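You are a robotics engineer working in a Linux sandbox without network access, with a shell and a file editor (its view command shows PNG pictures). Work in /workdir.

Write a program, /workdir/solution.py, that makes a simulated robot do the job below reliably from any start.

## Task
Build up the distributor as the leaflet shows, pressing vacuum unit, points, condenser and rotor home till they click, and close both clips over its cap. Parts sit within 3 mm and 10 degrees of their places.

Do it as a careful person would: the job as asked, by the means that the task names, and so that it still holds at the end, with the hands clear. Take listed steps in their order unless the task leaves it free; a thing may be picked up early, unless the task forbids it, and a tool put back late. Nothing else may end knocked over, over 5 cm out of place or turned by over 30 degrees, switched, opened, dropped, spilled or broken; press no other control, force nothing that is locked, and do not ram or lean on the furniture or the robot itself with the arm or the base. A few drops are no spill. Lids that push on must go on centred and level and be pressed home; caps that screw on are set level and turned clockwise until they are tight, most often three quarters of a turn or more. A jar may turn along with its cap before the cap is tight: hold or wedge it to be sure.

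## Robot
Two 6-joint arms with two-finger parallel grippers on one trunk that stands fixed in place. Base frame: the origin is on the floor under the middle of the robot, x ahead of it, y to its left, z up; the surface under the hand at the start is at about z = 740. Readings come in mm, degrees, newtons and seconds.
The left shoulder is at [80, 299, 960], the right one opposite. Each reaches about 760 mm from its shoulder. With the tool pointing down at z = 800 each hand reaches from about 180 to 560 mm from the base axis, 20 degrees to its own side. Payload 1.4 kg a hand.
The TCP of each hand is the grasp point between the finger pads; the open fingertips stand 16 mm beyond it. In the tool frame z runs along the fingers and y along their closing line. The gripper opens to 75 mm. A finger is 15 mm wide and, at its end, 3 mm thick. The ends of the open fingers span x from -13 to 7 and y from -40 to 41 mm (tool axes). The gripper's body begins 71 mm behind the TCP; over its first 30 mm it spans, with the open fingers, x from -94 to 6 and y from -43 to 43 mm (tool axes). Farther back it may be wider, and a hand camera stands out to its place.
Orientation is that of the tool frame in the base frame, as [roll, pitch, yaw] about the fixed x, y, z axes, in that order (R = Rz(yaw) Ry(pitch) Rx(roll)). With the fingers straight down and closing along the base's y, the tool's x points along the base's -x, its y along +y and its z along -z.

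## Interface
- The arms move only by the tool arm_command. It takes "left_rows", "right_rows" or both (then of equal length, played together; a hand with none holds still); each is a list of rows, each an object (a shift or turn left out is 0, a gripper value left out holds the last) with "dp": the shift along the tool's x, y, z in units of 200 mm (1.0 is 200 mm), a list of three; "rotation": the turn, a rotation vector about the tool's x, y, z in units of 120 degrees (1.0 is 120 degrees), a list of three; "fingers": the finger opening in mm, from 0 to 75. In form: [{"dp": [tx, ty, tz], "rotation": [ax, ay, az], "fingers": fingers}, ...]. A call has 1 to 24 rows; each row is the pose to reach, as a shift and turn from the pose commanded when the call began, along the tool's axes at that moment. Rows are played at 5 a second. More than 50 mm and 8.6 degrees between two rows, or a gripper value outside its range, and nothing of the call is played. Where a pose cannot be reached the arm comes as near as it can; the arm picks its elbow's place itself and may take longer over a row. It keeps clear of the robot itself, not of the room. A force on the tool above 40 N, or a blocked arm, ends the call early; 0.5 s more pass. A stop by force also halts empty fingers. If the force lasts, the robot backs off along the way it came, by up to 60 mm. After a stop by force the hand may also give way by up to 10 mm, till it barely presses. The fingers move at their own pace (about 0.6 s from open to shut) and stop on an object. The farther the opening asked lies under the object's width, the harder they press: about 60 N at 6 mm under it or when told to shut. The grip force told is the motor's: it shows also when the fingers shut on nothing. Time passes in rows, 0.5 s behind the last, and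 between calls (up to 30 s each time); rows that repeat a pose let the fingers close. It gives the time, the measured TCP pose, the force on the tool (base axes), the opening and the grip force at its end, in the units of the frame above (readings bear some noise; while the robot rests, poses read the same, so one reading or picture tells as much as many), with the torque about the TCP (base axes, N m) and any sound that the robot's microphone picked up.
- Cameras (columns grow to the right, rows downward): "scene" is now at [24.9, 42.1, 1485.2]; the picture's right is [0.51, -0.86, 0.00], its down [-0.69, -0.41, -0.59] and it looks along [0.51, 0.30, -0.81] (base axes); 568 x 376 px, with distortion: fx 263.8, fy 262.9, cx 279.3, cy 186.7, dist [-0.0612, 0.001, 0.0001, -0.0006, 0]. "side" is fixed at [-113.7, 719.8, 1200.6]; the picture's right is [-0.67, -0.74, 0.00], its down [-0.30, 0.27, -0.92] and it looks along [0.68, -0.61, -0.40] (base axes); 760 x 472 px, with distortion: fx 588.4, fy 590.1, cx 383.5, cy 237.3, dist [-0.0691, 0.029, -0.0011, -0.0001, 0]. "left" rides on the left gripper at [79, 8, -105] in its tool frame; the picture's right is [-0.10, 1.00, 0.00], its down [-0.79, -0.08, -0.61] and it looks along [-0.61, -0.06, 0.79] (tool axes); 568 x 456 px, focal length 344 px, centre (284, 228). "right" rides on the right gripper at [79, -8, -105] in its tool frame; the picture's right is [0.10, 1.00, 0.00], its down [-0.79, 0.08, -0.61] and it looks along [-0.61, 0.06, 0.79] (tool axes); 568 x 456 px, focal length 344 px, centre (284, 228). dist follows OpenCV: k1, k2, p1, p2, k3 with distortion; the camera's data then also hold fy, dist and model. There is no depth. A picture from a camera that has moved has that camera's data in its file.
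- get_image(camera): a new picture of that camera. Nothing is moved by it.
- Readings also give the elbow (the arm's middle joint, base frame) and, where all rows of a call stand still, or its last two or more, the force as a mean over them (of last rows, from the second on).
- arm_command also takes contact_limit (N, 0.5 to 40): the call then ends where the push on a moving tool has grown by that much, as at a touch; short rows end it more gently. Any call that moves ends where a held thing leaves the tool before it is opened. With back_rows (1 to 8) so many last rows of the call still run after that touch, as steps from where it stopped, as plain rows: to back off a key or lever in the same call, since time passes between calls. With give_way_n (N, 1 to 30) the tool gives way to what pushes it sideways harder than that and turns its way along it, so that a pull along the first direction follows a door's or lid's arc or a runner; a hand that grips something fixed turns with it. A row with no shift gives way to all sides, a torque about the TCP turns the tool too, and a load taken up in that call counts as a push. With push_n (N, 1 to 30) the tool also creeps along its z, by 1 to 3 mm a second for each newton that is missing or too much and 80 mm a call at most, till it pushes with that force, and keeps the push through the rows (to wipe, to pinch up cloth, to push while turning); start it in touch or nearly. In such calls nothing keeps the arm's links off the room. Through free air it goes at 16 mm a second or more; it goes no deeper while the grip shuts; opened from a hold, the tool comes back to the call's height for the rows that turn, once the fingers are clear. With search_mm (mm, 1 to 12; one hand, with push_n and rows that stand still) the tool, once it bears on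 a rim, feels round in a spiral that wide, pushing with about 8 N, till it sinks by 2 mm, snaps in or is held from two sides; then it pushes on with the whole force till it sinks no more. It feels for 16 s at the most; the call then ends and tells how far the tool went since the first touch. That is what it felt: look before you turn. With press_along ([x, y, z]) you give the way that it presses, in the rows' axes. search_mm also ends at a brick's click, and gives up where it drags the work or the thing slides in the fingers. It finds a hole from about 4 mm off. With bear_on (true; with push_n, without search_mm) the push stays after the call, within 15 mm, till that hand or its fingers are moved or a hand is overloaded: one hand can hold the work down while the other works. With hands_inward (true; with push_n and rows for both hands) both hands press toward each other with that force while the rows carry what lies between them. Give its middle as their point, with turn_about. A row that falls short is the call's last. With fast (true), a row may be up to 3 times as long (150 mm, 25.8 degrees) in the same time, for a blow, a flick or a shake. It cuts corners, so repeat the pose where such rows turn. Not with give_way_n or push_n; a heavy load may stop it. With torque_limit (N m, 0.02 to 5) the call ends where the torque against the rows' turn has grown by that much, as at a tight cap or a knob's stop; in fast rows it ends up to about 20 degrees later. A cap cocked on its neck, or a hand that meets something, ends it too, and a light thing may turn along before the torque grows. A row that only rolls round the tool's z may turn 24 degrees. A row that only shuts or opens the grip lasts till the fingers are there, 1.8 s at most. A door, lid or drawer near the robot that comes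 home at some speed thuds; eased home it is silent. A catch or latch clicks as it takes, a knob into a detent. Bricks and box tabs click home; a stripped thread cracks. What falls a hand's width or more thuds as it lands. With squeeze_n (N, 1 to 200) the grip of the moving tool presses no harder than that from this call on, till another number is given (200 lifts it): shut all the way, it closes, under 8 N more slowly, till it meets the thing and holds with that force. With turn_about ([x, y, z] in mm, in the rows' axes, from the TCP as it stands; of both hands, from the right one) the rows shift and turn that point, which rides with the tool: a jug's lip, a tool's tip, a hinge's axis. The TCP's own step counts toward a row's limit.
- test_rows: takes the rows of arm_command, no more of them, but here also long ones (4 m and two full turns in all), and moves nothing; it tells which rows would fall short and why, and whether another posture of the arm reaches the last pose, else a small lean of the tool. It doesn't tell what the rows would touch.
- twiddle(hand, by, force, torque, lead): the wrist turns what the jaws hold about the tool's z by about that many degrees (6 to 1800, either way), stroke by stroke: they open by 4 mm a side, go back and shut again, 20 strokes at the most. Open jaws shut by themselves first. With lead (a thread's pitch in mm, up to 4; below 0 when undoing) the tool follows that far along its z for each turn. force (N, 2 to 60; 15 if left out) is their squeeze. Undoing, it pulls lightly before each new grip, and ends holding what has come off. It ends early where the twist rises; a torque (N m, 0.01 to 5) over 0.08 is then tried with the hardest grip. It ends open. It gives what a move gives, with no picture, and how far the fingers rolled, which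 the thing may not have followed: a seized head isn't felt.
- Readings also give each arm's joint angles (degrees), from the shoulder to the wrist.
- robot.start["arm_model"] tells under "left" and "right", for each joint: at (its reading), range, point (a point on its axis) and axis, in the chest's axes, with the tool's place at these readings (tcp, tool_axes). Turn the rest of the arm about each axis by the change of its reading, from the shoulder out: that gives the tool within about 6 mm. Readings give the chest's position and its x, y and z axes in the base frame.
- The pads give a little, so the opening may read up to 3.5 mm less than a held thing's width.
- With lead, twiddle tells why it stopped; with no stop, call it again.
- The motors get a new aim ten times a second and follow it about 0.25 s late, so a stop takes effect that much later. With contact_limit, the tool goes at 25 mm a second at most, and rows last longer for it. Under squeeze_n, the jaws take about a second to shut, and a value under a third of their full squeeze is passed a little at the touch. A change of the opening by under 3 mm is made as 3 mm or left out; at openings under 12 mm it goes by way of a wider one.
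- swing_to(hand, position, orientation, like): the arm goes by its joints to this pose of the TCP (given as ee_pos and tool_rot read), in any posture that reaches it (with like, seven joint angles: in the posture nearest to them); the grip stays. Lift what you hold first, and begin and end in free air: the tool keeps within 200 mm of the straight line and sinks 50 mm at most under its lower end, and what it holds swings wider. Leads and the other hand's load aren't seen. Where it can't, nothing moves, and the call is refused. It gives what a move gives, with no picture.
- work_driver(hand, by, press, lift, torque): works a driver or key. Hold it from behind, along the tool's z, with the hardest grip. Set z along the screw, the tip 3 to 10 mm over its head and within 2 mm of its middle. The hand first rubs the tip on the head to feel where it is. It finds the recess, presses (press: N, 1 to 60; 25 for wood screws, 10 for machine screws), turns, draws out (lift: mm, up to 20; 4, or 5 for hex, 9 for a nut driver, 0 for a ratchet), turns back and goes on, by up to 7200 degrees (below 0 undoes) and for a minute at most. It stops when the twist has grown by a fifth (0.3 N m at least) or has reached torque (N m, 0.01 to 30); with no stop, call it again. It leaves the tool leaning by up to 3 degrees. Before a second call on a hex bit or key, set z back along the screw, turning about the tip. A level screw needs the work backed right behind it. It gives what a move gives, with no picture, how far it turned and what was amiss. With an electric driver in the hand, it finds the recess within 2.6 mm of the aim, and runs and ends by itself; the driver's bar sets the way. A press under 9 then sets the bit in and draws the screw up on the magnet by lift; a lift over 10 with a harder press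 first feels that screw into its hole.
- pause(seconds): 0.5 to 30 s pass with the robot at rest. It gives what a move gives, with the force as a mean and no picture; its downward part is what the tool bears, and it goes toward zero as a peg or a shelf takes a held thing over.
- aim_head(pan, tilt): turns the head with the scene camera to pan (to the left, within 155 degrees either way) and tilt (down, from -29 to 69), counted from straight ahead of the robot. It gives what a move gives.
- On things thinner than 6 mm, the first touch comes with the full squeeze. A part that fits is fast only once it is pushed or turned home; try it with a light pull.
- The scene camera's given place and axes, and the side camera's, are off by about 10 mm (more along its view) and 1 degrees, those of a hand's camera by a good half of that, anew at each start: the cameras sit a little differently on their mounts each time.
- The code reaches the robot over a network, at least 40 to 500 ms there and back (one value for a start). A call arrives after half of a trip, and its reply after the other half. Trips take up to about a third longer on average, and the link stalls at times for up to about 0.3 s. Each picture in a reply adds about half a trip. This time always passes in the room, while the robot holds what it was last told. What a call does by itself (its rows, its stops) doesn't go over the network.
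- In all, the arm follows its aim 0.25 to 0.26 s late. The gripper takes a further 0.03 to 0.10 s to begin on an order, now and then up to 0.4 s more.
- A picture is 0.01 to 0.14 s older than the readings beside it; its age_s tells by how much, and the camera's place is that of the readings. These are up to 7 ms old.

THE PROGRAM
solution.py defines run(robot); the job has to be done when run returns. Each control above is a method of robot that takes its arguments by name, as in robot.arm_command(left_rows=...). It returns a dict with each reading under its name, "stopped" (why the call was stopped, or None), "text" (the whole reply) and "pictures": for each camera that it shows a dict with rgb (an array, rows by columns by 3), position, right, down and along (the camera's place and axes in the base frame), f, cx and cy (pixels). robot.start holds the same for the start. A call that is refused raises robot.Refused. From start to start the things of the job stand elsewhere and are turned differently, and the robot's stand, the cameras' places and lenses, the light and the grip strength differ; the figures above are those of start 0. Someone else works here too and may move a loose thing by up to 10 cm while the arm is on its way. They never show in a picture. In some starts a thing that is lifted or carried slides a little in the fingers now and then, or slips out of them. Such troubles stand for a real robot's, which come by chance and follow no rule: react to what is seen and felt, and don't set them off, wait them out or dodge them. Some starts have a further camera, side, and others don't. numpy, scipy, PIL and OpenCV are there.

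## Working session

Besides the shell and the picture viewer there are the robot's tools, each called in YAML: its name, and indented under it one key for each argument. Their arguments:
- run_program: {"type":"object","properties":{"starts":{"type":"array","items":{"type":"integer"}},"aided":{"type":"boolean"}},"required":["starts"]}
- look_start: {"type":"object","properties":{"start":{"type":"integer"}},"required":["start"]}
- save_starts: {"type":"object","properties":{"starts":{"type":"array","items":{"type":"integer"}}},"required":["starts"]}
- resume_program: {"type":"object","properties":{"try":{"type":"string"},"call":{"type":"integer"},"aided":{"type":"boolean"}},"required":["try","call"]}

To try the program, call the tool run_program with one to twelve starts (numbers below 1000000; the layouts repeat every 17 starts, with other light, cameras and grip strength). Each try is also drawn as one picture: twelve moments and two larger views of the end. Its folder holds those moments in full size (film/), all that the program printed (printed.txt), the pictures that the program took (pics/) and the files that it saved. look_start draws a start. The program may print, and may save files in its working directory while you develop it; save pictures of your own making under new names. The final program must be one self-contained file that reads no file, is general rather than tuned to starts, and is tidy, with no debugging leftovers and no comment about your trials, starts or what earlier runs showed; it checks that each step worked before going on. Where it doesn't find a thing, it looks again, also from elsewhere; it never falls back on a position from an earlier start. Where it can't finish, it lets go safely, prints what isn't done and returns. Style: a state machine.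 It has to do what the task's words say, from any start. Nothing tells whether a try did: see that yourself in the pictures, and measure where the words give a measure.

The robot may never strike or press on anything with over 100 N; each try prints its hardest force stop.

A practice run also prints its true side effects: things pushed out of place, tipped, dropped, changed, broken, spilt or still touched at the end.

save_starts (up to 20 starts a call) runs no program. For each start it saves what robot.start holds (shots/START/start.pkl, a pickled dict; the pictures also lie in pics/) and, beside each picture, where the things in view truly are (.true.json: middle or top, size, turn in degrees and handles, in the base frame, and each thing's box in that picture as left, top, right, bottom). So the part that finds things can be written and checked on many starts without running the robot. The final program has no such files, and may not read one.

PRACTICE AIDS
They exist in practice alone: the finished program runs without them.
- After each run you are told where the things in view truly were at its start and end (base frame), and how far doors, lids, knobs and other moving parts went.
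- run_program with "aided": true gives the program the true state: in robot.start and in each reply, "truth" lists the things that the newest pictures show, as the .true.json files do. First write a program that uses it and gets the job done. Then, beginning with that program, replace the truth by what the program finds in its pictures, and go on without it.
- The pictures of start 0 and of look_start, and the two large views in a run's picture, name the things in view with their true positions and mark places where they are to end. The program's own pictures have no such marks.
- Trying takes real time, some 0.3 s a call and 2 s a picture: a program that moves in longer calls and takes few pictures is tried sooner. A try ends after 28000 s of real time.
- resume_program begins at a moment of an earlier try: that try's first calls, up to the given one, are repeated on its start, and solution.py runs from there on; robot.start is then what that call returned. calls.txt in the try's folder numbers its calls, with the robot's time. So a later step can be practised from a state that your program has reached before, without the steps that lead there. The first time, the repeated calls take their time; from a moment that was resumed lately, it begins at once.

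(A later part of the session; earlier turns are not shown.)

```bash
cd /workdir && cat src/a_geom.py src/b_models.py
```

```text
import contextlib
import itertools
import math

import cv2
import numpy as np
from scipy.spatial import cKDTree
from scipy.spatial.transform import Rotation

# ----------------------------------------------------------------------------------------------
# Poses: 4 x 4 matrices, millimetres and degrees
# ----------------------------------------------------------------------------------------------

UP = np.array([0.0, 0.0, 1.0])
DOWN = np.diag([-1.0, 1.0, -1.0])
DEG = math.pi / 180
TABLE = 740.0


def sin(angle):
    return math.sin(angle * DEG)


def cos(angle):
    return math.cos(angle * DEG)


def rx(a):
    return np.array([[1, 0, 0], [0, cos(a), -sin(a)], [0, sin(a), cos(a)]])


def ry(a):
    return np.array([[cos(a), 0, sin(a)], [0, 1, 0], [-sin(a), 0, cos(a)]])


def rz(a):
    return np.array([[cos(a), -sin(a), 0], [sin(a), cos(a), 0], [0, 0, 1]])


def pose(rot=None, at=(0, 0, 0)):
    result = np.eye(4)
    if rot is not None:
        result[:3, :3] = rot
    result[:3, 3] = at
    return result


def shift(x, y, z):
    return pose(at=(x, y, z))


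def inv(frame):
    return pose(frame[:3, :3].T, -frame[:3, :3].T @ frame[:3, 3])


def carry(frame, points):
    return np.asarray(points, float) @ frame[:3, :3].T + frame[:3, 3]


def norm(vector):
    return float(np.linalg.norm(vector))


def unit(vector):
    return np.asarray(vector, float) / max(norm(vector), 1e-12)


def rotvec(rot):
    return cv2.Rodrigues(np.ascontiguousarray(rot[:3, :3]))[0].ravel() / DEG


def rotmat(vector):
    return cv2.Rodrigues(np.asarray(vector, float) * DEG)[0]


def step_pose(step):
    """The pose of six numbers: a shift and a rotation vector."""
    return pose(rotmat(step[3:]), step[:3])


def step_between(start, end):
    """The six numbers that lead from one pose to another, in the axes of the first."""
    delta = inv(start) @ end
    return np.concatenate([delta[:3, 3], rotvec(delta)])


def adjoint(frame):
    """Turns a step in the axes of a frame into the same step in the axes that the frame is given in."""
    rot = frame[:3, :3]
    return np.block([[rot, np.cross(frame[:3, 3], rot.T).T * DEG], [np.zeros((3, 3)), rot]])


def blend(start, end, share):
    return start @ step_pose(step_between(start, end) * share)


def heading(vector):
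    return math.atan2(vector[1], vector[0]) / DEG


def angle_between(a, b):
    return math.acos(np.clip(unit(a) @ unit(b), -1, 1)) / DEG


def wrap(angle, period=360):
    return (angle + period / 2) % period - period / 2


# ----------------------------------------------------------------------------------------------
# Meshes
# ----------------------------------------------------------------------------------------------


class Mesh:
    """Triangles with a material each, and the edges that they share."""

    def __init__(self, *solids):
        starts = np.cumsum([0] + [len(s[0]) for s in solids])
        self.points = np.vstack([s[0] for s in solids])
        faces = np.vstack([s[1] + start for s, start in zip(solids, starts)])
        material = np.concatenate([s[2] for s in solids])
        corners = self.points[faces]
        normals = np.cross(corners[:, 1] - corners[:, 0], corners[:, 2] - corners[:, 0])
        area = np.linalg.norm(normals, axis=1) / 2
        real = area > 1e-6
        self.faces, self.material, self.area = faces[real], material[real], area[real]
        self.normals = normals[real] / (2 * self.area[:, None])
        sharing = {}
        for index, face in enumerate(self.faces.tolist()):
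            for a, b in zip(face, face[1:] + face[:1]):
                sharing.setdefault((min(a, b), max(a, b)), []).append(index)
        table = np.array([[*edge, *both] for edge, both in sharing.items() if len(both) == 2])
        bend = np.sum(self.normals[table[:, 2]] * self.normals[table[:, 3]], axis=1)
        sharp = (bend < cos(28)) | (self.material[table[:, 2]] != self.material[table[:, 3]])
        useful = sharp | (bend < 0.99999)
        self.edges, self.edge_faces, self.sharp = table[useful, :2], table[useful, 2:], sharp[useful]
        self.low, self.high = self.points.min(axis=0), self.points.max(axis=0)
        self.middle = (self.low + self.high) / 2
        self.radius = float(np.linalg.norm(self.points - self.middle, axis=1).max())
        self.clouds = {}

    def cloud(self, pace):
        """Points all over the surface, about so far apart."""
        if pace not in self.clouds:
            random = np.random.default_rng(0)
            count = int(8 * self.area.sum() / pace ** 2)
            corners = self.points[self.faces[random.choice(len(self.area), count, p=self.area / self.area.sum())]]
            points = np.vstack([self.points, np.einsum("nk,nkj->nj", random.dirichlet([1, 1, 1], count), corners)])
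            self.clouds[pace] = points[np.unique(np.floor(points / pace), axis=0, return_index=True)[1]]
        return self.clouds[pace]


def loft(rings, material, caps=True):
    """A skin over rings of points, each counter-clockwise as seen from the next."""
    count = len(rings[0])
    materials = material if isinstance(material, list) else [material] * (len(rings) - 1)
    here = np.arange(count)
    beside = (here + 1) % count
    faces, kinds = [], []
    for level, kind in enumerate(materials):
        a, b = here + level * count, beside + level * count
        faces += [np.stack([a, b, b + count], 1), np.stack([a, b + count, a + count], 1)]
        kinds += [kind] * (2 * count)
    if caps:
        fan = np.stack([np.zeros(count - 2, int), here[1:-1], here[2:]], 1)
        faces += [fan[:, ::-1], fan + (len(rings) - 1) * count]
        kinds += [materials[0]] * (count - 2) + [materials[-1]] * (count - 2)
    return np.vstack(rings).astype(float), np.vstack(faces), np.array(kinds)


def lathe(profile, material, sides=20, caps=True):
    """A solid of revolution about z from (radius, height) pairs."""
    turn = np.arange(sides) * 2 * math.pi / sides
    return loft([np.stack([r * np.cos(turn), r * np.sin(turn), np.full(sides, z)], 1)
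                 for r, z in profile], material, caps)


def rectangle(x0, x1, y0, y1, z):
    return np.array([[x0, y0, z], [x1, y0, z], [x1, y1, z], [x0, y1, z]], float)


def box(x0, x1, y0, y1, z0, z1, material):
    return loft([rectangle(x0, x1, y0, y1, z0), rectangle(x0, x1, y0, y1, z1)], material)


def placed(solid, rot=None, at=(0, 0, 0)):
    return carry(pose(rot, at), solid[0]), solid[1], solid[2]


def flatted(solid, low=-np.inf, high=np.inf):
    """The solid with flats cut at two values of x."""
    points = solid[0].copy()
    points[:, 0] = np.clip(points[:, 0], low, high)
    return points, solid[1], solid[2]


def both_ways(*solids):
    """The solids and their copies after half a turn about z."""
    return [placed(solid, rz(turn)) for turn in (0, 180) for solid in solids]
# ----------------------------------------------------------------------------------------------
# The things of the job. The housing's origin is on the bench under its bowl; its vacuum socket
# opens toward -x and its clips stand at +y and -y.
# ----------------------------------------------------------------------------------------------

BENCH, ALLOY, BLUE, STEEL, DARK, BRASS, RED, ORANGE, MAROON, BLACK, BEECH, PAPER = range(12)

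CLIP_PIVOT = (0, 56.2, 66)
CLIP_OPEN = 75
FINGER_Z = np.array([-71, -62, -50, -35, -20, -8, 2, 10, 16])
FINGER_FAR = np.array([-94, -92, -64.6, -48.8, -35.8, -24.9, -15.3, -8.2, -2.8])
FINGER_REACH = np.array([-96, -96, -91, -56.5, -38.3, -27.5, -17.6, -10.2, -5.6])
FINGER_NEAR = 7.8
FINGER_THICK = np.array([24, 24, 22.4, 16.7, 10.5, 7.2, 5, 3.8, 2.2])


def housing_solids():
    flat = np.radians(np.linspace(-35.7, 35.7, 9))
    bowl = [(14, 58), (14, 68), (46.1, 68), (46.1, 84), (43, 84), (41.6, 82.6), (41.6, 74), (7.8, 74),
            (6.2, 72.4), (6.2, 44)]
    socket = [(10.8, 20), (10.8, 43.5), (6.2, 43.5), (6.1, 43.4), (6.1, 29.5)]
    return [box(-48, 48, -62, 62, 0, 7.6, BLUE), box(-21, 21, -23.4, 23.4, 7.6, 33, BLUE),
            lathe(bowl, [ALLOY] * 8 + [BLACK], 48), placed(lathe(socket, [ALLOY] * 3 + [BLACK]), ry(-90), (0, 0, 54)),
            loft([np.stack([41.6 * np.cos(flat), 41.6 * np.sin(flat), 0 * flat + z], 1) for z in (74, 81.4)], ALLOY),
            *both_ways(box(45.75, 49.7, -10.9, 10.9, 70, 82.4, ALLOY), box(7, 9, 44, 60, 60.4, 69.2, ALLOY),
                       box(-9, -7, 44, 60, 60.4, 69.2, ALLOY),
                       *[placed(lathe([(4.9, 7.6), (4.9, 8.6)], STEEL, 14), at=(35.6, y, 0)) for y in (-50.2, 50.2)])]


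def clip_solids():
    return [box(-5.9, 5.9, -0.7, 0.7, 0, 34.6, STEEL), box(-5.9, 5.9, -6.4, 0, 32.4, 34.6, STEEL),
            placed(box(-5.9, 5.9, -0.7, 0.7, 0, 13, STEEL), rx(-40), (0, 0, 36))]


def vacuum_solids():
    profile = [(2.1, -62.6), (3.7, -57), (3, -57), (3, -49.6), (16.5, -48), (21.9, -43.8), (21.9, -38.4),
               (22.6, -38.4), (22.6, -35.3), (21.9, -35.3), (21.9, -29.3), (18.3, -26.4), (9.9, -24.9),
               (9.9, -12.7), (5.9, -12.7), (5.9, 0)]
    return [placed(lathe(profile, [BRASS] * 14 + [STEEL], 28), ry(90))]


def plate_solids():
    def pocket(y, a, b):
        return loft([rectangle(-a - wall, a + wall, y - b - wall, y + b + wall, z)
                     for wall, z in ((1.1, 4), (1.1, 8.4), (0, 7.3), (0, 4))], STEEL, caps=False)

    return [flatted(lathe([(7.5, 0), (41, 0), (41, 4), (7.5, 4)], STEEL, 48, caps=False), high=33),
            lathe([(11.6, 4), (11.6, 18), (7.5, 18), (6.3, 16.5), (6.3, 0)], BRASS, 24, caps=False),
            pocket(25.5, 14.75, 7.75), pocket(-25.5, 12.7, 8.65),
            *[placed(lathe([(3, 4), (3, 5.1)], STEEL, 12), at=(x, 0, 0)) for x in (-32.1, 25.1)]]


def points_solids():
    def rod(radius, length, turn, at, material):
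        return placed(lathe([(radius, 0), (radius, length)], material, 10), rz(turn) @ ry(90), at)

    return [box(-14, 14, -7, 7, 0, 3.2, STEEL), box(-13.9, -3.2, -6.7, 6.7, 3.2, 16.7, RED),
            box(11.1, 14, -6.9, 6.9, 3.2, 16.8, STEEL), box(-3.2, 11.1, 4, 6.9, 3.2, 15, STEEL),
            placed(lathe([(2.3, 16.7), (2.3, 17)], BRASS, 12), at=(-8.5, 0, 0)), rod(1.8, 4, 0, (7.1, 0, 13), STEEL),
            rod(1.4, 7, -5, (-3.2, -3, 13), ORANGE), rod(1.4, 5, 40, (3.3, -3.5, 13), ORANGE)]


def condenser_solids():
    half = [(4.7, 12), (4.7, 11), (7.1, 11), (7.9, 10.2), (7.9, 3.85), (8.1, 3.85)]
    can = lathe([(r, -z) for r, z in half] + half[::-1], [BLACK] + [STEEL] * 3 + [BLUE] * 3 + [STEEL] * 3 + [BLACK])
    return [box(-12, 12, -8, 8, 0, 1.7, STEEL), placed(can, ry(90), (0, 0, 8.8)),
            box(-3.9, 3.9, -8.2, 8.2, 1.7, 7.5, STEEL)]


def shaft_solids():
    stem = [(5.9, 6.3), (5.9, 59), (9.75, 59), (9.75, 69), (35, 69), (35, 72), (12.6, 72), (12.6, 76.9),
            (5.8, 76.9), (5.8, 84.3), (4.6, 84.3), (4.6, 92.5), (3.2, 94)]
    return [flatted(lathe([(5.9, 0), (5.9, 6.3)], STEEL), -2.05, 2.05),
            lathe(stem, [STEEL] * 3 + [DARK] * 3 + [STEEL] * 6, 32),
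            *both_ways(placed(lathe([(2.2, 72), (2.2, 81.7), (0.7, 83.3)], STEEL, 10), at=(0, 22, 0)),
                       placed(lathe([(1.65, 72), (1.65, 77)], STEEL, 8), at=(31.3, -10.7, 0)))]


def weight_solids():
    def section(inner, outer):
        return np.array([[*inner, 0], [*inner, 8.5], [*outer, 8.5], [*outer, 0]])

    nose = [section((22 - 7.65 * cos(a), -7.65 * sin(a)), (22 + 7.65 * cos(a), -7.65 * sin(a))) for a in (80, 60, 40, 20)]
    body = [section((14.3 * cos(a), 14.3 * sin(a)), (29.6 * cos(a), 29.6 * sin(a))) for a in np.linspace(0, 95, 13)]
    return [loft(nose + body, DARK), placed(lathe([(2.7, -0.05), (2.7, 8.55)], BLACK, 12), at=(22, 0, 0))]


def rotor_solids():
    return [lathe([(12, 0), (12, 16.7)], ORANGE, 28), box(0, 27.6, -6.7, 6.7, 9.9, 16.7, ORANGE),
            box(-3.3, 30.5, -3.4, 3.4, 16.7, 17.9, BRASS)]


def cap_solids():
    def tower(radius, low, top):
        return lathe([(radius, low), (radius, top), (3.2, top), (3.2, top - 8)], [MAROON, MAROON, BLACK], 16)

    wall = [(50.5, 0), (50.5, 6.2), (47.6, 10.7), (44.2, 64.5), (39, 67.7), (22, 70), (8, 72)]
    return [lathe(wall, MAROON, 48), tower(8.6, 70, 99.7),
            *[placed(tower(6, 64.5, 81.6), at=rz(60 * k) @ [33, 0, 0]) for k in range(6)]]


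def lug_solids():
    return both_ways(box(-7.8, 7.8, 44, 53, 13.3, 21, MAROON))


def block_solids():
    return [box(-22, 22, -22, 22, 0, 40, BEECH), lathe([(7, 35), (7, 40.05)], BLACK, 16)]


def leaflet_solids():
    return [placed(box(0, 2, -210, 210, 0, 297, PAPER), ry(27))]


def hand_mesh(opening):
    inner = opening / 2 + np.array([2, 2, 1.5, 1, 0.5, 0, 0, 0, 0])
    back = opening / 2 + np.array([2, 2, 3, 2.3, 1.5, 0.7, 0, 0, 0])
    edge = [8, 8, 8, 7, 6, 5, 4, 3, 1.5]
    rings = [np.array([[FINGER_FAR[k], back[k], z], [6.4, inner[k], z], [FINGER_NEAR, inner[k] + FINGER_THICK[k], z],
                       [FINGER_FAR[k], back[k] + edge[k], z]]) for k, z in enumerate(FINGER_Z)]
    return Mesh(loft(rings, BLACK), loft([ring[::-1] * [1, -1, 1] for ring in rings], BLACK),
                box(-94, 8, -70, 70, -90, -64, BLACK))


class Kind:
    """A kind of thing: its shape and the ways in which it can lie on the bench."""

    def __init__(self, name, solids, key, weight=0.0, rests=(np.eye(3),), period=360, lookalike=360, axis=None):
        self.name, self.mesh, self.key, self.weight = name, Mesh(*solids), key, weight
        self.period, self.lookalike, self.axis = period, lookalike, axis
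        self.rests = [self.resting(rot) for rot in rests]
        self.cloud = self.mesh.cloud(1.2 + self.mesh.radius / 32)
        self.tree = cKDTree(self.cloud)

    def resting(self, rot):
        """The pose with this turn that has the thing's middle over the origin and its foot at z = 0."""
        x, y, _ = rot @ self.mesh.middle
        return pose(rot, (-x, -y, -(self.mesh.points @ rot[2]).min()))

    def lying_near(self, frame):
        """The pose of rest on the bench that is nearest to a frame."""
        rot = frame[:3, :3]
        if self.axis is None:
            up = max((rot @ rest[2, :3] for rest in self.rests), key=lambda up: up[2])
            rot = rotmat(unit(np.cross(up, UP)) * angle_between(up, UP)) @ rot
        elif self is VACUUM:
            rot = rz(heading(rot[:, 0])) @ ry(angle_between(rot[:, 0], UP) - 90)
        return shift(*carry(frame, self.mesh.middle)[:2], TABLE) @ self.resting(rot)


LEVEL = np.eye(3)
HOUSING = Kind("housing", housing_solids(), BLUE)
CLIP = Kind("clip", clip_solids(), STEEL)
LEAFLET = Kind("leaflet", leaflet_solids(), PAPER)
BLOCK = Kind("block", block_solids(), BEECH, period=90)
VACUUM = Kind("vacuum unit", vacuum_solids(), BRASS, 0.6, (LEVEL, ry(28), ry(-46)), axis=(1, 0, 0))
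PLATE = Kind("plate", plate_solids(), STEEL, 1.8, lookalike=20)
POINTS = Kind("points", points_solids(), RED, 0.2, (rx(90), rx(-90), LEVEL, rx(180), ry(90), ry(-90)))
CONDENSER = Kind("condenser", condenser_solids(), STEEL, 0.2, (LEVEL, rx(90), ry(90)), period=180)
SHAFT = Kind("shaft", shaft_solids(), DARK, 1.8, (ry(65), LEVEL, ry(20), ry(40), ry(145)), period=180, lookalike=30,
             axis=(0, 0, 1))
WEIGHT = Kind("weight", weight_solids(), DARK, 0.4, (LEVEL, rx(180), ry(90) @ rz(-42), ry(-90) @ rz(-42)))
ROTOR = Kind("rotor", rotor_solids(), ORANGE, 0.15, (LEVEL, rx(180), ry(11) @ rx(90), ry(11) @ rx(-90)))
CAP = Kind("cap", cap_solids() + lug_solids(), MAROON, 1.5, period=180, lookalike=20)
BARE_CAP, LUGS = Mesh(*cap_solids()), Mesh(*lug_solids())
```

```bash
cd /workdir && cat src/c_fit.py
```

```text
# ----------------------------------------------------------------------------------------------
# Fitting meshes to pictures
# ----------------------------------------------------------------------------------------------


# Colours against the bench's wood, as logarithms: red over green, blue over green, brightness.
# Each row has a material, its share of that material, the mean and the spread.
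SHADES = [
    (BENCH, 0.66, -0.00, 0.02, -0.04, 0.028, 0.039, 0.121),
    (BENCH, 0.34, 0.04, -0.03, -0.34, 0.028, 0.039, 0.229),
    (ALLOY, 0.78, -0.12, 0.20, 0.01, 0.028, 0.039, 0.269),
    (ALLOY, 0.22, -0.01, 0.04, -0.33, 0.028, 0.046, 0.156),
    (BLUE, 0.58, -0.25, 0.42, -0.51, 0.032, 0.039, 0.285),
    (BLUE, 0.42, -0.25, 0.40, -0.70, 0.163, 0.182, 0.460),
    (STEEL, 0.52, -0.11, 0.21, -0.02, 0.028, 0.039, 0.317),
    (STEEL, 0.29, 0.04, -0.04, -0.45, 0.028, 0.039, 0.194),
    (STEEL, 0.19, -0.03, 0.09, -0.32, 0.028, 0.048, 0.304),
    (STEEL, 0.15, 0.00, 0.08, -1.30, 0.060, 0.080, 0.400),
    (DARK, 0.58, -0.16, 0.26, -0.64, 0.030, 0.039, 0.316),
    (DARK, 0.42, -0.01, 0.06, -1.11, 0.054, 0.088, 0.398),
    (BRASS, 0.43, 0.13, -0.37, -0.55, 0.042, 0.058, 0.160),
    (BRASS, 0.35, 0.04, -0.21, -0.30, 0.043, 0.069, 0.167),
    (BRASS, 0.23, -0.05, -0.05, 0.12, 0.028, 0.077, 0.176),
    (RED, 1.00, 0.54, 0.04, -0.50, 0.190, 0.066, 0.313),
    (ORANGE, 0.60, 0.23, -0.14, -0.23, 0.113, 0.124, 0.198),
    (ORANGE, 0.40, 0.49, -0.32, -0.84, 0.047, 0.068, 0.153),
    (MAROON, 0.69, 0.26, -0.00, -1.07, 0.055, 0.078, 0.208),
    (MAROON, 0.31, 0.09, 0.13, -0.66, 0.083, 0.063, 0.311),
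    (BLACK, 0.53, -0.14, 0.25, -1.37, 0.050, 0.053, 0.549),
    (BLACK, 0.47, 0.02, 0.03, -0.86, 0.044, 0.080, 0.481),
    (BEECH, 0.67, 0.08, -0.15, -0.41, 0.040, 0.082, 0.199),
    (BEECH, 0.33, 0.07, -0.16, -0.09, 0.043, 0.085, 0.183),
    (PAPER, 1.00, -0.15, 0.30, 0.24, 0.030, 0.039, 0.121),
]
SHADE_LOW, SHADE_STEP, SHADE_COUNT = np.array([-0.8, -0.9, -2.8]), np.array([0.03, 0.035, 0.1]), (64, 64, 36)


def evidence_table():
    """For each colour and material: from -1 where the colour speaks against it to 1 where for it."""
    colours = SHADE_LOW + SHADE_STEP * np.indices(SHADE_COUNT).reshape(3, -1).T
    density = np.full((len(colours), PAPER + 1), 0.01)
    for material, share, *numbers in SHADES:
        mean, spread = np.reshape(numbers, (2, 3))
        density[:, material] += share / spread.prod() / (1 + np.sum(((colours - mean) / spread) ** 2, axis=1) / 8) ** 5.5
    odds = density / np.maximum(density[:, :1], density.max(axis=1, keepdims=True) / 12)
    odds[:, BENCH] = density[:, BENCH] / density[:, 1:].max(axis=1)
    return np.clip(np.log(odds) / 2, -1, 1).astype(np.float32)


EVIDENCE = evidence_table()


class Picture:
    """A hand camera's picture with its gradients and colours."""

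    def __init__(self, data):
        rgb = np.asarray(data["rgb"], np.uint8)
        self.focal, self.centre = float(data["f"]), np.array([data["cx"], data["cy"]], float) - 0.5
        self.size = np.array(rgb.shape[1::-1])
        axes = np.array([data["right"], data["down"], data["along"]]).T
        self.frame = pose(Rotation.from_matrix(axes).as_matrix(), data["position"])
        self.rgb = cv2.GaussianBlur(rgb.astype(np.float32), (0, 0), 0.6)
        self.dx = cv2.Scharr(self.rgb, cv2.CV_32F, 1, 0, scale=1 / 32)
        self.dy = cv2.Scharr(self.rgb, cv2.CV_32F, 0, 1, scale=1 / 32)
        self.shades = np.clip(np.rint((self.colours() - SHADE_LOW) / SHADE_STEP), 0, np.array(SHADE_COUNT) - 1)
        self.shades = np.ravel_multi_index(self.shades.astype(int).transpose(2, 0, 1), SHADE_COUNT).astype(np.int32)

    def colours(self):
        some = self.rgb[::4, ::4].reshape(-1, 3) + 1
        red, blue = some[:, 0] / some[:, 1], some[:, 2] / some[:, 1]
        wood = some[(red > 1.05) & (red < 1.45) & (blue > 0.5) & (blue < 0.88) & (some[:, 1] > 60)]
        usual = np.array([180, 150, 105])
        logs = np.log(self.rgb * (usual / np.median(np.vstack([wood, usual]), axis=0)) + 8) - np.log(usual + 8)
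        return logs @ np.array([[1, 0, 1 / 3], [-1, -1, 1 / 3], [0, 1, 1 / 3]])

    def evidence(self, pixels, materials):
        """How much the colours at the pixels speak for the materials."""
        x, y = np.moveaxis(np.clip(np.rint(pixels), 0, self.size - 1).astype(int), -1, 0)
        return EVIDENCE[self.shades[y, x], materials]

    def project(self, points):
        """Pixels of points in the camera's axes."""
        return points[..., :2] / np.maximum(points[..., 2:], 1.0) * self.focal + self.centre

    def rays(self, pixels):
        flat = (np.asarray(pixels, float) - self.centre) / self.focal
        return np.concatenate([flat, np.ones_like(flat[..., :1])], axis=-1)

    def holds(self, pixels, border=3):
        return np.all((pixels >= border) & (pixels <= self.size - 1 - border), axis=-1)

    def edge_strength(self, pixels, normals):
        """How clearly an edge runs through the pixels (n x m x 2) across the normals (n x 2)."""
        dx, dy = sample(self.dx, pixels), sample(self.dy, pixels)
        nx, ny = normals[:, 0, None, None], normals[:, 1, None, None]
        across = np.sqrt(np.mean((dx * nx + dy * ny) ** 2, axis=2))
        along = np.sqrt(np.mean((dx * ny - dy * nx) ** 2, axis=2))
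        level = sample(self.rgb, pixels).mean(axis=2)
        return np.maximum(across - along, 0) / (0.035 * level + 2.5)


def sample(image, pixels):
    pixels = np.asarray(pixels, np.float32)
    return cv2.remap(image, pixels[..., 0], pixels[..., 1], cv2.INTER_LINEAR, borderMode=cv2.BORDER_REPLICATE)


class Scenery:
    """The triangles that face a camera, ready to be hit by its rays."""

    def __init__(self, picture, bodies):
        corners, normals, owner, material = [], [], [], []
        for index, (mesh, frame) in enumerate(bodies):
            triangles = carry(frame, mesh.points)[mesh.faces]
            turned = mesh.normals @ frame[:3, :3].T
            keep = (np.sum(turned * triangles[:, 0], axis=1) < -1e-3) & (triangles[:, :, 2].min(axis=1) > 5)
            corners.append(triangles[keep])
            normals.append(turned[keep])
            material.append(mesh.material[keep])
            owner.append(np.full(keep.sum(), index))
        corners, normals = np.vstack(corners), np.vstack(normals)
        self.picture = picture
        self.normals = np.vstack([normals, np.zeros(3)])
        self.owner, self.material = np.concatenate(owner + [[-1]]), np.concatenate(material + [[-1]])
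        pixels = picture.project(corners)
        self.low, self.high = pixels.min(axis=1), pixels.max(axis=1)
        self.walls = np.cross(np.roll(corners, -1, axis=1), corners)
        self.nearness = normals / np.sum(normals * corners[:, 0], axis=1, keepdims=True)

    def hit(self, pixels):
        """The nearest triangle at each pixel (-1 for none), its depth, and whether the first body is there."""
        face, depth, first = np.full(len(pixels), -1), np.full(len(pixels), 1e5), np.zeros(len(pixels), bool)
        rays = self.picture.rays(pixels)
        tiles = np.floor(pixels / 48).astype(int) @ [1, 1000]
        for tile in np.unique(tiles):
            these = np.nonzero(tiles == tile)[0]
            near = np.nonzero(np.all((self.high >= pixels[these].min(axis=0))
                                     & (self.low <= pixels[these].max(axis=0)), axis=1))[0]
            if len(near):
                ray = rays[these]
                inside = (ray @ self.walls[near, 0].T >= 0) & (ray @ self.walls[near, 1].T >= 0)
                nearness = (ray @ self.nearness[near].T) * (inside & (ray @ self.walls[near, 2].T >= 0))
                best = nearness.max(axis=1)
                face[these] = np.where(best > 0, near[nearness.argmax(axis=1)], -1)
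                depth[these] = 1 / np.maximum(best, 1e-5)
                first[these] = np.any(nearness[:, self.owner[near] == 0] > 0, axis=1)
        return face, depth, first


class Outline:
    """Points on the edges of a mesh that a picture ought to show."""

    def __init__(self, picture, mesh, frame, others=(), spacing=3.0):
        points = carry(frame, mesh.points)
        facing = np.sum(mesh.normals @ frame[:3, :3].T * points[mesh.faces[:, 0]], axis=1) < 0
        fronts = facing[mesh.edge_faces].sum(axis=1)
        edges = mesh.edges[(fronts == 1) | (mesh.sharp & (fronts == 2))]
        edges = edges[points[edges, 2].min(axis=1) > 20]
        span = picture.project(points[edges[:, 1]]) - picture.project(points[edges[:, 0]])
        length = np.linalg.norm(span, axis=1) + 1e-9
        count = np.clip(np.ceil(length / spacing), 1, 200).astype(int)
        which = np.repeat(np.arange(len(edges)), count)
        share = ((np.arange(len(which)) - (np.cumsum(count) - count)[which] + 0.5) / count[which])[:, None]
        local = mesh.points[edges[which, 0]] * (1 - share) + mesh.points[edges[which, 1]] * share
        seen = carry(frame, local)
        pixels = picture.project(seen)
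        normals = (span[:, ::-1] * [1, -1] / length[:, None])[which]
        scenery = Scenery(picture, [(mesh, frame), *others])
        face, depth, _ = scenery.hit(np.vstack([pixels, pixels + 0.4 * normals, pixels - 0.4 * normals]))
        (_, one, two), (middle, first, second) = face.reshape(3, -1), depth.reshape(3, -1)
        differ = ((scenery.material[one] != scenery.material[two]) | (np.abs(first - second) > 4)
                  | (np.sum(scenery.normals[one] * scenery.normals[two], axis=1) < cos(25)))
        own = (scenery.owner[one] == 0) | (scenery.owner[two] == 0)
        keep = differ & own & (middle > seen[:, 2] - 0.3) & picture.holds(pixels)
        self.local, self.pixels, self.normals = local[keep], pixels[keep], normals[keep]
        self.length = (length / count)[which][keep]
        self.sides = np.stack([scenery.material[one], scenery.material[two]], 1)[keep]


def pixel_slopes(picture, frame, local, normals):
    """How far edge points move across their edges for each of the six numbers of a step."""
    seen = carry(frame, local)
    across = np.column_stack([normals, -np.sum(normals * seen[:, :2], axis=1) / seen[:, 2]])
    across = (across * picture.focal / seen[:, 2:]) @ frame[:3, :3]
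    return np.hstack([across, np.cross(local, across) * DEG])


def edge_peaks(picture, outline, reach):
    """The places and clearness of the edges that lie across each outline point."""
    offsets = np.arange(-reach - 0.5, reach + 0.75, 0.5)
    strength = picture.edge_strength(outline.pixels[:, None] + offsets[None, :, None] * outline.normals[:, None],
                                     outline.normals)
    strength = cv2.GaussianBlur(strength, (3, 1), 0)
    before, here, after = strength[:, :-2], strength[:, 1:-1], strength[:, 2:]
    peak = (here > before) & (here >= after)
    places = offsets[1:-1] + 0.25 * (after - before) / np.maximum(2 * here - before - after, 1e-6) * peak
    return places, peak * here ** 2 / (here ** 2 + 0.6)


def match_edges(places, clearness, moved, width):
    """Each point's distance to its likeliest edge and the trust in that edge."""
    odds = clearness * np.exp(-0.5 * ((places - moved[:, None]) / width) ** 2)
    total = odds.sum(axis=1) + 1e-9
    return (odds * places).sum(axis=1) / total - moved, total / (total + 0.35)


class Painting:
    """The materials that a picture ought to show on a mesh, and the bench close round it."""

    def __init__(self, picture, mesh, frame, others=(), count=500):
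        corners = picture.project(carry(frame, mesh.points))
        low, high = corners.min(axis=0), corners.max(axis=0)
        pace = max(math.sqrt(np.prod(high - low) / count), 1.0)
        grid = np.stack(np.meshgrid(*[np.arange(a - 2 * pace, b + 2 * pace, pace)
                                      for a, b in zip(low, high)]), axis=-1)
        pixels = grid.reshape(-1, 2)
        scenery = Scenery(picture, [(mesh, frame), *others])
        face, _, whole = scenery.hit(pixels)
        own, inside = scenery.owner[face] == 0, picture.holds(pixels, 0)
        near = cv2.dilate(own.reshape(grid.shape[:2]).astype(np.uint8), np.ones((5, 5), np.uint8)).ravel() > 0
        keep = inside & (own | (near & (face < 0)))
        self.pixels, self.own = pixels[keep], own[keep]
        self.materials = np.where(own, scenery.material[face], BENCH)[keep]
        self.shown = self.own.sum() / max(whole.sum(), 1)

    def agreement(self, picture, offsets=np.zeros((1, 2))):
        """How well the picture's colours agree, at most 1, with the painting moved by each offset."""
        weights = np.where(self.own, 0.65 / max(self.own.sum(), 1), 0.35 / max((~self.own).sum(), 1))
        return picture.evidence(self.pixels + offsets[:, None], self.materials) @ weights / max(weights.sum(), 0.1)


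class Fit:
    """A mesh laid on a picture, starting from a guess in the camera's axes and its covariance."""

    def __init__(self, picture, mesh, guess, doubt, others=()):
        self.picture, self.mesh, self.guess, self.doubt, self.others = picture, mesh, guess, doubt, others
        self.frame, self.grip, self.support, self.colour, self.shown = guess, np.zeros((6, 6)), 0.0, -1.0, 0.0

    @property
    def score(self):
        return self.support + 0.5 * self.colour

    @property
    def plausible(self):
        return self.support > 0.3 and self.score > 0.44 and self.shown > 0.08

    @property
    def convincing(self):
        return self.support > 0.36 and self.score > 0.68 and self.shown > 0.7

    def beats(self, other):
        """Whether this fit is clearly better than another and clearly elsewhere."""
        apart = np.linalg.norm(carry(self.frame - other.frame, self.mesh.points), axis=1).max()
        return (self.score > other.score + 0.04 and self.shown > 0.6 * other.shown
                and (apart > 1.5 or not other.plausible))

    def slide(self):
        """Moves the mesh across the picture to where the colours agree best."""
        slopes = pixel_slopes(self.picture, self.frame, np.tile(self.mesh.middle, (2, 1)), np.eye(2))
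        spread = slopes @ self.doubt @ slopes.T + 0.1 * np.eye(2)
        reach = np.minimum(3 * np.sqrt(np.diag(spread)), 70)
        painting = Painting(self.picture, self.mesh, self.frame, self.others)
        best = np.zeros(2)
        for span in (reach, reach / 6):
            offsets = best + np.stack(np.meshgrid(*np.linspace(-span, span, 15).T), axis=-1).reshape(-1, 2)
            agreement = painting.agreement(self.picture, offsets)
            index = np.argmax(agreement - 0.004 * np.sum(offsets @ np.linalg.inv(spread) * offsets, axis=1))
            best, self.colour, self.shown = offsets[index], float(agreement[index]), painting.shown
        self.frame = self.frame @ step_pose(self.doubt @ slopes.T @ np.linalg.solve(spread, best))
        return self

    def turned(self, angle):
        """A new fit that starts from this one, turned about the mesh's z."""
        turn = pose(rz(angle))
        back = adjoint(inv(turn))
        fit = Fit(self.picture, self.mesh, self.guess @ turn, back @ self.doubt @ back.T, self.others)
        fit.frame = self.frame @ turn
        return fit

    def held_back(self):
        """The further step that the edges would have asked for without the guess."""
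        pull = np.linalg.solve(self.doubt, step_between(self.guess, self.frame))
        return np.linalg.solve(self.grip + 1e-3 * np.eye(6), pull)

    def outline(self):
        return Outline(self.picture, self.mesh, self.frame, self.others)

    def settle(self, widths=(2.5, 1.6, 1.1, 0.8)):
        """Draws the mesh's edges onto those of the picture. The grip tells how firmly they hold it."""
        prior = np.linalg.inv(self.doubt)
        for width in widths:
            outline = self.outline()
            if len(outline.pixels) < 8:
                self.support = 0.0
                return self
            places, clearness = edge_peaks(self.picture, outline, max(3, 2.5 * width))
            slopes = pixel_slopes(self.picture, self.frame, outline.local, outline.normals)
            step, so_far = np.zeros(6), step_between(self.guess, self.frame)
            for _ in range(6):
                miss, trust = match_edges(places, clearness, slopes @ step, width)
                weighted = slopes.T * (trust * outline.length / (10 * width ** 2))
                self.grip = weighted @ slopes
                step += np.linalg.solve(self.grip + prior, weighted @ miss - prior @ (step + so_far))
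            self.frame = self.frame @ step_pose(step)
            self.support = float(trust @ outline.length / outline.length.sum())
        painting = Painting(self.picture, self.mesh, self.frame, self.others)
        self.colour, self.shown = float(painting.agreement(self.picture)[0]), painting.shown
        return self


class FingerFit(Fit):
    """The fingers laid on the picture of their own camera, by their dark silhouette."""

    def outline(self):
        outline = Outline(self.picture, self.mesh, self.frame, spacing=4)
        keep = (outline.sides.min(axis=1) < 0) & (outline.local[:, 2] > -46)
        vars(outline).update({name: values[keep] for name, values in vars(outline).items()})
        return outline

    def slide(self):
        outline = self.outline()
        outward = (np.where(outline.sides[:, :1] < 0, 2.5, -2.5) * outline.normals)[:, None]
        shifts = np.array(list(itertools.product(np.arange(-15, 15.1, 1.5), repeat=3)))
        pixels = self.picture.project(carry(self.frame, outline.local[:, None] + shifts))
        light = np.log(self.picture.rgb.mean(axis=2) + 8)
        contrast = np.clip(sample(light, pixels + outward) - sample(light, pixels - outward), -0.3, 0.5)
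        self.frame = self.frame @ shift(*shifts[contrast.mean(axis=0).argmax()])
        return self
```

```bash
cd /workdir && cat src/d_arm.py
```

```text
# ----------------------------------------------------------------------------------------------
# The arms: kinematics, and moves that allow for soft joints with friction
# ----------------------------------------------------------------------------------------------

JOINT_LOW = np.array([-148, -88, 22, -88, 2, -118.0])
JOINT_HIGH = np.array([173, 118, 175, 88, 178, 118.0])
STIFFNESS = np.array([80, 80, 80, 10, 10, 10]) * DEG
FRICTION = np.array([0.32, 0.7, 0.32, 0.27, 0.35, 0.3])
BACKLASH = 0.1
FOREARM, FOREARM_ANGLE = math.hypot(245, 60), heading((245, 60))

# An arm's errors: the shift of its foot, its joints' zeros, their sag per metre of lever, and the
# step from the wrist's nominal tool to the fingers.
ERRORS_MEAN = np.array([0] * 9 + [0, 1.5, 0.3, 4.5, 4.5, 0] + [-1.9, 0, -1.8, 0, 0, 0])
ERRORS_SPREAD = np.array([9, 9, 6] + [1.5, 1.5, 1.5, 2.5, 2, 2] + [0.01, 0.8, 0.8, 2.5, 3, 0.01]
                         + [1, 1, 1.5, 0.2, 0.2, 0.2])


class Setback(Exception):
    """A step did not go as planned."""


def link_frames(side, joints):
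    """The frames of the six joints and of the tool."""
    frames = [pose(rz(-side * joints[0]), (60, 300 * side, 960))]
    for link in ((ry(joints[1]), (20, 0, 0)), (ry(joints[2] - 90), (0, 0, 264)), (ry(joints[3] - 90), (245, 0, 60)),
                 (rx(side * (joints[4] - 90)), (0, 0, -74)), (rz(side * joints[5]),), (DOWN, (-44, 0, -166.3))):
        frames.append(frames[-1] @ pose(*link))
    return np.array(frames)


def joint_axes(side, frames):
    return frames[range(6), :3, [2, 1, 1, 1, 0, 2]] * np.array([-side, 1, 1, 1, side, side])[:, None]


def joint_slopes(side, frames, frame):
    """The step that a frame on the hand takes, in its own axes, per degree of each joint."""
    axes = joint_axes(side, frames)
    shifts = np.cross(axes, frame[:3, 3] - frames[:6, :3, 3]) * DEG
    return np.hstack([shifts @ frame[:3, :3], axes @ frame[:3, :3]]).T


def levers(side, joints):
    """The lever of the hand's weight about each joint, in metres."""
    frames = link_frames(side, joints)
    reach, axes = carry(frames[6], (-34, 0, -100)) - frames[:6, :3, 3], joint_axes(side, frames)
    return (reach[:, 0] * axes[:, 1] - reach[:, 1] * axes[:, 0]) / 1000


def nominal_joints(side, tool):
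    """The joint angles for a tool pose, or None where it is out of reach."""
    wrist = carry(tool, (-44, 0, -166.3)) - (60, 300 * side, 960)
    turn = rz(-heading(wrist)) @ tool[:3, :3] @ DOWN
    pitch, roll = heading((turn[2, 2], turn[0, 2])), -math.asin(min(max(turn[1, 2], -1), 1)) / DEG
    out, up = math.hypot(*wrist[:2]) - 20 + 74 * sin(pitch), wrist[2] + 74 * cos(pitch)
    straight = (out ** 2 + up ** 2 - 264 ** 2 - FOREARM ** 2) / (2 * 264 * FOREARM)
    if abs(straight) > 1:
        return None
    bend = math.acos(straight) / DEG
    shoulder = heading((up, out)) - heading((264 + FOREARM * straight, FOREARM * sin(bend)))
    elbow = bend + FOREARM_ANGLE
    return np.array([-side * heading(wrist), shoulder, elbow, wrap(pitch - shoulder - elbow + 180),
                     90 + side * roll, side * heading((turn[1, 1], turn[1, 0]))])


def joint_room(joints):
    """How many degrees the joint nearest to its limit has left."""
    return -1.0 if joints is None else float(np.minimum(joints - JOINT_LOW, JOINT_HIGH - joints).min())


def nominal_mount(side):
    along = unit([-0.6092, -0.0597 * side, 0.7907])
    down = unit(np.cross(along, [-0.0975 * side, 0.9952, 0]))
    return pose(np.array([np.cross(down, along), down, along]).T, (79.3, 7.7 * side, -104.8))


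class Link:
    """The line to the robot: keeps the newest readings and counts the clicks heard, less the pops."""

    def __init__(self, robot):
        self.robot, self.readings, self.clicks = robot, robot.start, 0

    def call(self, control, **arguments):
        try:
            self.readings = getattr(self.robot, control)(**arguments)
        except self.robot.Refused as refusal:
            raise Setback(f"{control} was refused: {refusal}") from None
        return self.listen(self.readings)

    def listen(self, reply):
        heard = str(reply.get("heard"))
        self.clicks += heard.count("snap") + heard.count("click") - heard.count("pop")
        return reply

    def picture(self, camera):
        return Picture(self.listen(self.robot.get_image(camera=camera))["pictures"][camera])


class Arm:
    """One arm. Joint angles are those that it reads; poses are the true ones, as far as known."""

    def __init__(self, link, name):
        self.link, self.name, self.side = link, name, 1 if name == "left" else -1
        self.foot = np.array([60, 300 * self.side, TABLE])
        self.errors = ERRORS_MEAN.copy()
        self.mount = nominal_mount(self.side)
        self.lead, self.drift, self.slack = np.array([FRICTION, -FRICTION]), np.zeros(6), np.zeros(6)
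        self.aim, self.aim_known = self.joints, False
        self.load, self.tweak = None, np.eye(4)

    def reading(self, key):
        return self.link.readings[f"{self.name}_{key}"]

    @property
    def joints(self):
        turn = Rotation.from_euler("xyz", self.reading("tool_rot"), degrees=True).as_matrix()
        joints = np.delete(self.reading("joint angles"), 2)
        frames = link_frames(self.side, joints)
        slopes = joint_slopes(self.side, frames, frames[6])
        miss = step_between(frames[6], pose(turn, self.reading("ee_pos")))
        trust = slopes.T * [0.2, 0.2, 0.2, 1, 1, 1]
        return joints + np.linalg.solve(trust @ slopes + np.eye(6), trust @ miss) + self.slack

    @property
    def opening(self):
        return self.reading("opening")

    @property
    def force(self):
        return np.array(self.link.readings.get(f"{self.name}_mean force", self.reading("wrist_force")))

    @property
    def tool(self):
        return self.tool_at(self.joints) @ self.tweak

    def true_frames(self, joints):
        frames = link_frames(self.side, joints + self.errors[3:9] + self.errors[9:15] * levers(self.side, joints))
        frames[:, :3, 3] += self.errors[:3]
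        frames[6] = frames[6] @ step_pose(self.errors[15:])
        return frames

    def tool_at(self, joints):
        return self.true_frames(joints)[6]

    def camera_slopes(self, joints):
        """The camera's pose, and the step that it takes for each of the arm's errors."""
        frames = self.true_frames(joints)
        camera = frames[6] @ self.mount
        slopes = joint_slopes(self.side, frames, camera)
        return camera, np.hstack([np.vstack([camera[:3, :3].T, np.zeros((3, 3))]), slopes,
                                  slopes * levers(self.side, joints), adjoint(inv(self.mount))])

    def joints_for(self, tool):
        """The joint angles that truly put the tool there, or None."""
        bare = shift(*-self.errors[:3]) @ tool @ inv(step_pose(self.errors[15:]))
        joints = nominal_joints(self.side, bare)
        if joints is None:
            return None
        joints -= self.errors[3:9]
        return joints - self.errors[9:15] * levers(self.side, joints)

    def reach(self, tool):
        joints = self.joints_for(tool @ inv(self.tweak))
        if joint_room(joints) < 0:
            raise Setback(f"the {self.name} arm cannot reach a pose")
        return joints

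    def strain(self, force, point, joints=None):
        """How far the joints must be aimed beyond their places to press with a force at a point."""
        slopes = joint_slopes(self.side, self.true_frames(self.joints if joints is None else joints), pose(at=point))
        return slopes[:3].T @ force / (1000 * DEG * STIFFNESS)

    def burden(self):
        """The strain that carries the load."""
        if self.load is None:
            return np.zeros(6)
        return self.strain(self.load.kind.weight * UP, carry(self.tool, self.load.middle))

    def play(self, aims, fingers=None, **options):
        """Aims the joints at these angles in turn, five a second."""
        steps, last, self.drift = [], self.aim, np.zeros(6)
        for aim in aims:
            aim = np.clip(aim, JOINT_LOW - [0, 0, 4, 0, 0, 0], JOINT_HIGH)
            way = step_between(link_frames(self.side, last)[6], link_frames(self.side, aim)[6])
            count = math.ceil(max(norm(way[:3]) / 44, norm(way[3:]) / 8, 0.5))
            steps += list(np.linspace(last, aim, count + 1)[1:])
            last = aim
        self.take_up_slack(steps)
        for first in range(0, len(steps), 24):
            start = link_frames(self.side, self.aim)[6]
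            ways = [step_between(start, link_frames(self.side, aim)[6]) for aim in steps[first:first + 24]]
            rows = [{"dp": (way[:3] / 200).tolist(), "rotation": (way[3:] / 120).tolist()} for way in ways]
            if fingers is not None:
                rows[0]["fingers"] = float(fingers)
            reply = self.link.call("arm_command", **{f"{self.name}_rows": rows}, **options)
            self.aim = steps[first + len(rows) - 1]
            if reply["stopped"] or "out of reach" in reply["text"]:
                self.aim, self.aim_known = self.joints, False
                raise Setback(f"the {self.name} arm was stopped: {reply['stopped'] or 'out of reach'}")

    def take_up_slack(self, aims):
        """Follows the backlash of the first joint, the one that no weight holds to one side."""
        link, drag = self.joints[0], FRICTION[0] - BACKLASH
        motor = link - self.slack[0]
        for aim in aims:
            motor = np.clip(motor, aim[0] - drag, aim[0] + drag)
            link = np.clip(link, motor - BACKLASH, motor + BACKLASH)
        self.slack[0] = link - motor

    def swing(self, joints):
        """Goes to these joint angles through free air, which also makes the aim known."""
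        tool = link_frames(self.side, joints)[6]
        angles = Rotation.from_matrix(tool[:3, :3]).as_euler("xyz", degrees=True)
        self.take_up_slack([joints])
        reply = self.link.call("swing_to", hand=self.name, position=tool[:3, 3].tolist(),
                               orientation=angles.tolist(), like=np.insert(joints, 2, 0).tolist())
        self.aim_known = not reply["stopped"]
        self.aim = joints if self.aim_known else self.joints

    def set_fingers(self, opening, **options):
        self.play([self.aim] * 4, fingers=min(max(opening, 0), 75), **options)

    def line(self, goal, pace):
        """Joint angles along a straight line to a tool pose, at so many millimetres a row."""
        start = self.tool
        way = step_between(start, goal)
        count = math.ceil(max(norm(way[:3]), 3 * norm(way[3:]), 0.01) / pace)
        return [self.reach(blend(start, goal, k / count)) for k in range(1, count + 1)]

    def follow(self, path, load=0, free=True):
        """Goes along joint angles, aiming each joint ahead by as much as friction holds it back."""
        start, strain = self.joints, self.burden() + load
        lag = self.aim - start - self.burden()
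        leads = np.where(self.drift == [[1], [-1]], lag, self.lead)
        lead, ways, place, aims = np.clip(lag, leads[1], leads[0]), np.zeros(6), start, []
        for index, joints in enumerate(path):
            ahead = path[min(index + 3, len(path) - 1)] - place
            ways = np.where(np.abs(ahead) > 0.06, np.sign(ahead), ways)
            lead = np.select([ways > 0, ways < 0], leads, lead)
            if not aims:
                rows = math.ceil(np.abs(start + lead + strain - self.aim).max() / 0.4)
                aims += list(np.linspace(self.aim, start + lead + strain, min(rows, 6) + 1)[1:])
            aims.append(joints + lead + strain)
            place = joints
        self.play(aims)
        if free:
            lag = self.aim - self.joints - strain
            self.drift = ways * (ways * (self.joints - start) > 0.1) * (np.abs(lag) < FRICTION + 1)
            self.lead += 0.2 * (self.drift == [[1], [-1]]) * (lag - self.lead)

    def bear(self, stages, point):
        """Eases the aim from stage to stage, each of them joint angles and a force to press with at a point."""
        aims = [self.aim]
        for joints, force in stages:
            strain = self.strain(force, point)
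            aim = joints + strain + np.clip(2 * strain, self.lead[1], self.lead[0]) + self.burden()
            aims += list(np.linspace(aims[-1], aim, min(math.ceil(np.abs(aim - aims[-1]).max() / 0.8), 6) + 2)[1:])
        self.play(aims[1:])

    def go(self, corners):
        """Goes briskly from one set of joint angles to the next, and slows down toward the last."""
        path, self.drift = [self.joints], np.zeros(6)
        for corner in corners:
            way = step_between(self.tool_at(path[-1]), self.tool_at(corner))
            count = math.ceil(max(norm(way[:3]) / 28, norm(way[3:]) / 6.5, np.abs(corner - path[-1]).max() / 6) - 0.02)
            path += list(np.linspace(path[-1], corner, count + 1)[1:])
        if len(path) > 1:
            self.follow(path[1:-1] + [path[-2] + share * (path[-1] - path[-2]) for share in (0.6, 0.85, 1)], free=False)

    def glide(self, goal, pace=1.5, free=True):
        """Goes straight to a pose. Free means that nothing ought to touch the hand on its way."""
        self.follow(self.line(goal, pace), free=free)
        if free and self.miss(goal) > 15:
            raise Setback(f"the {self.name} hand is held up")

    def miss(self, goal):
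        return norm(carry(self.tool - goal, (0, 0, 10)))

    def settle(self, goal, tolerance):
        """Glides to a pose, and again while the readings show the fingertips too far from it."""
        for _ in range(4):
            self.glide(goal)
            if self.miss(goal) < tolerance:
                break
```

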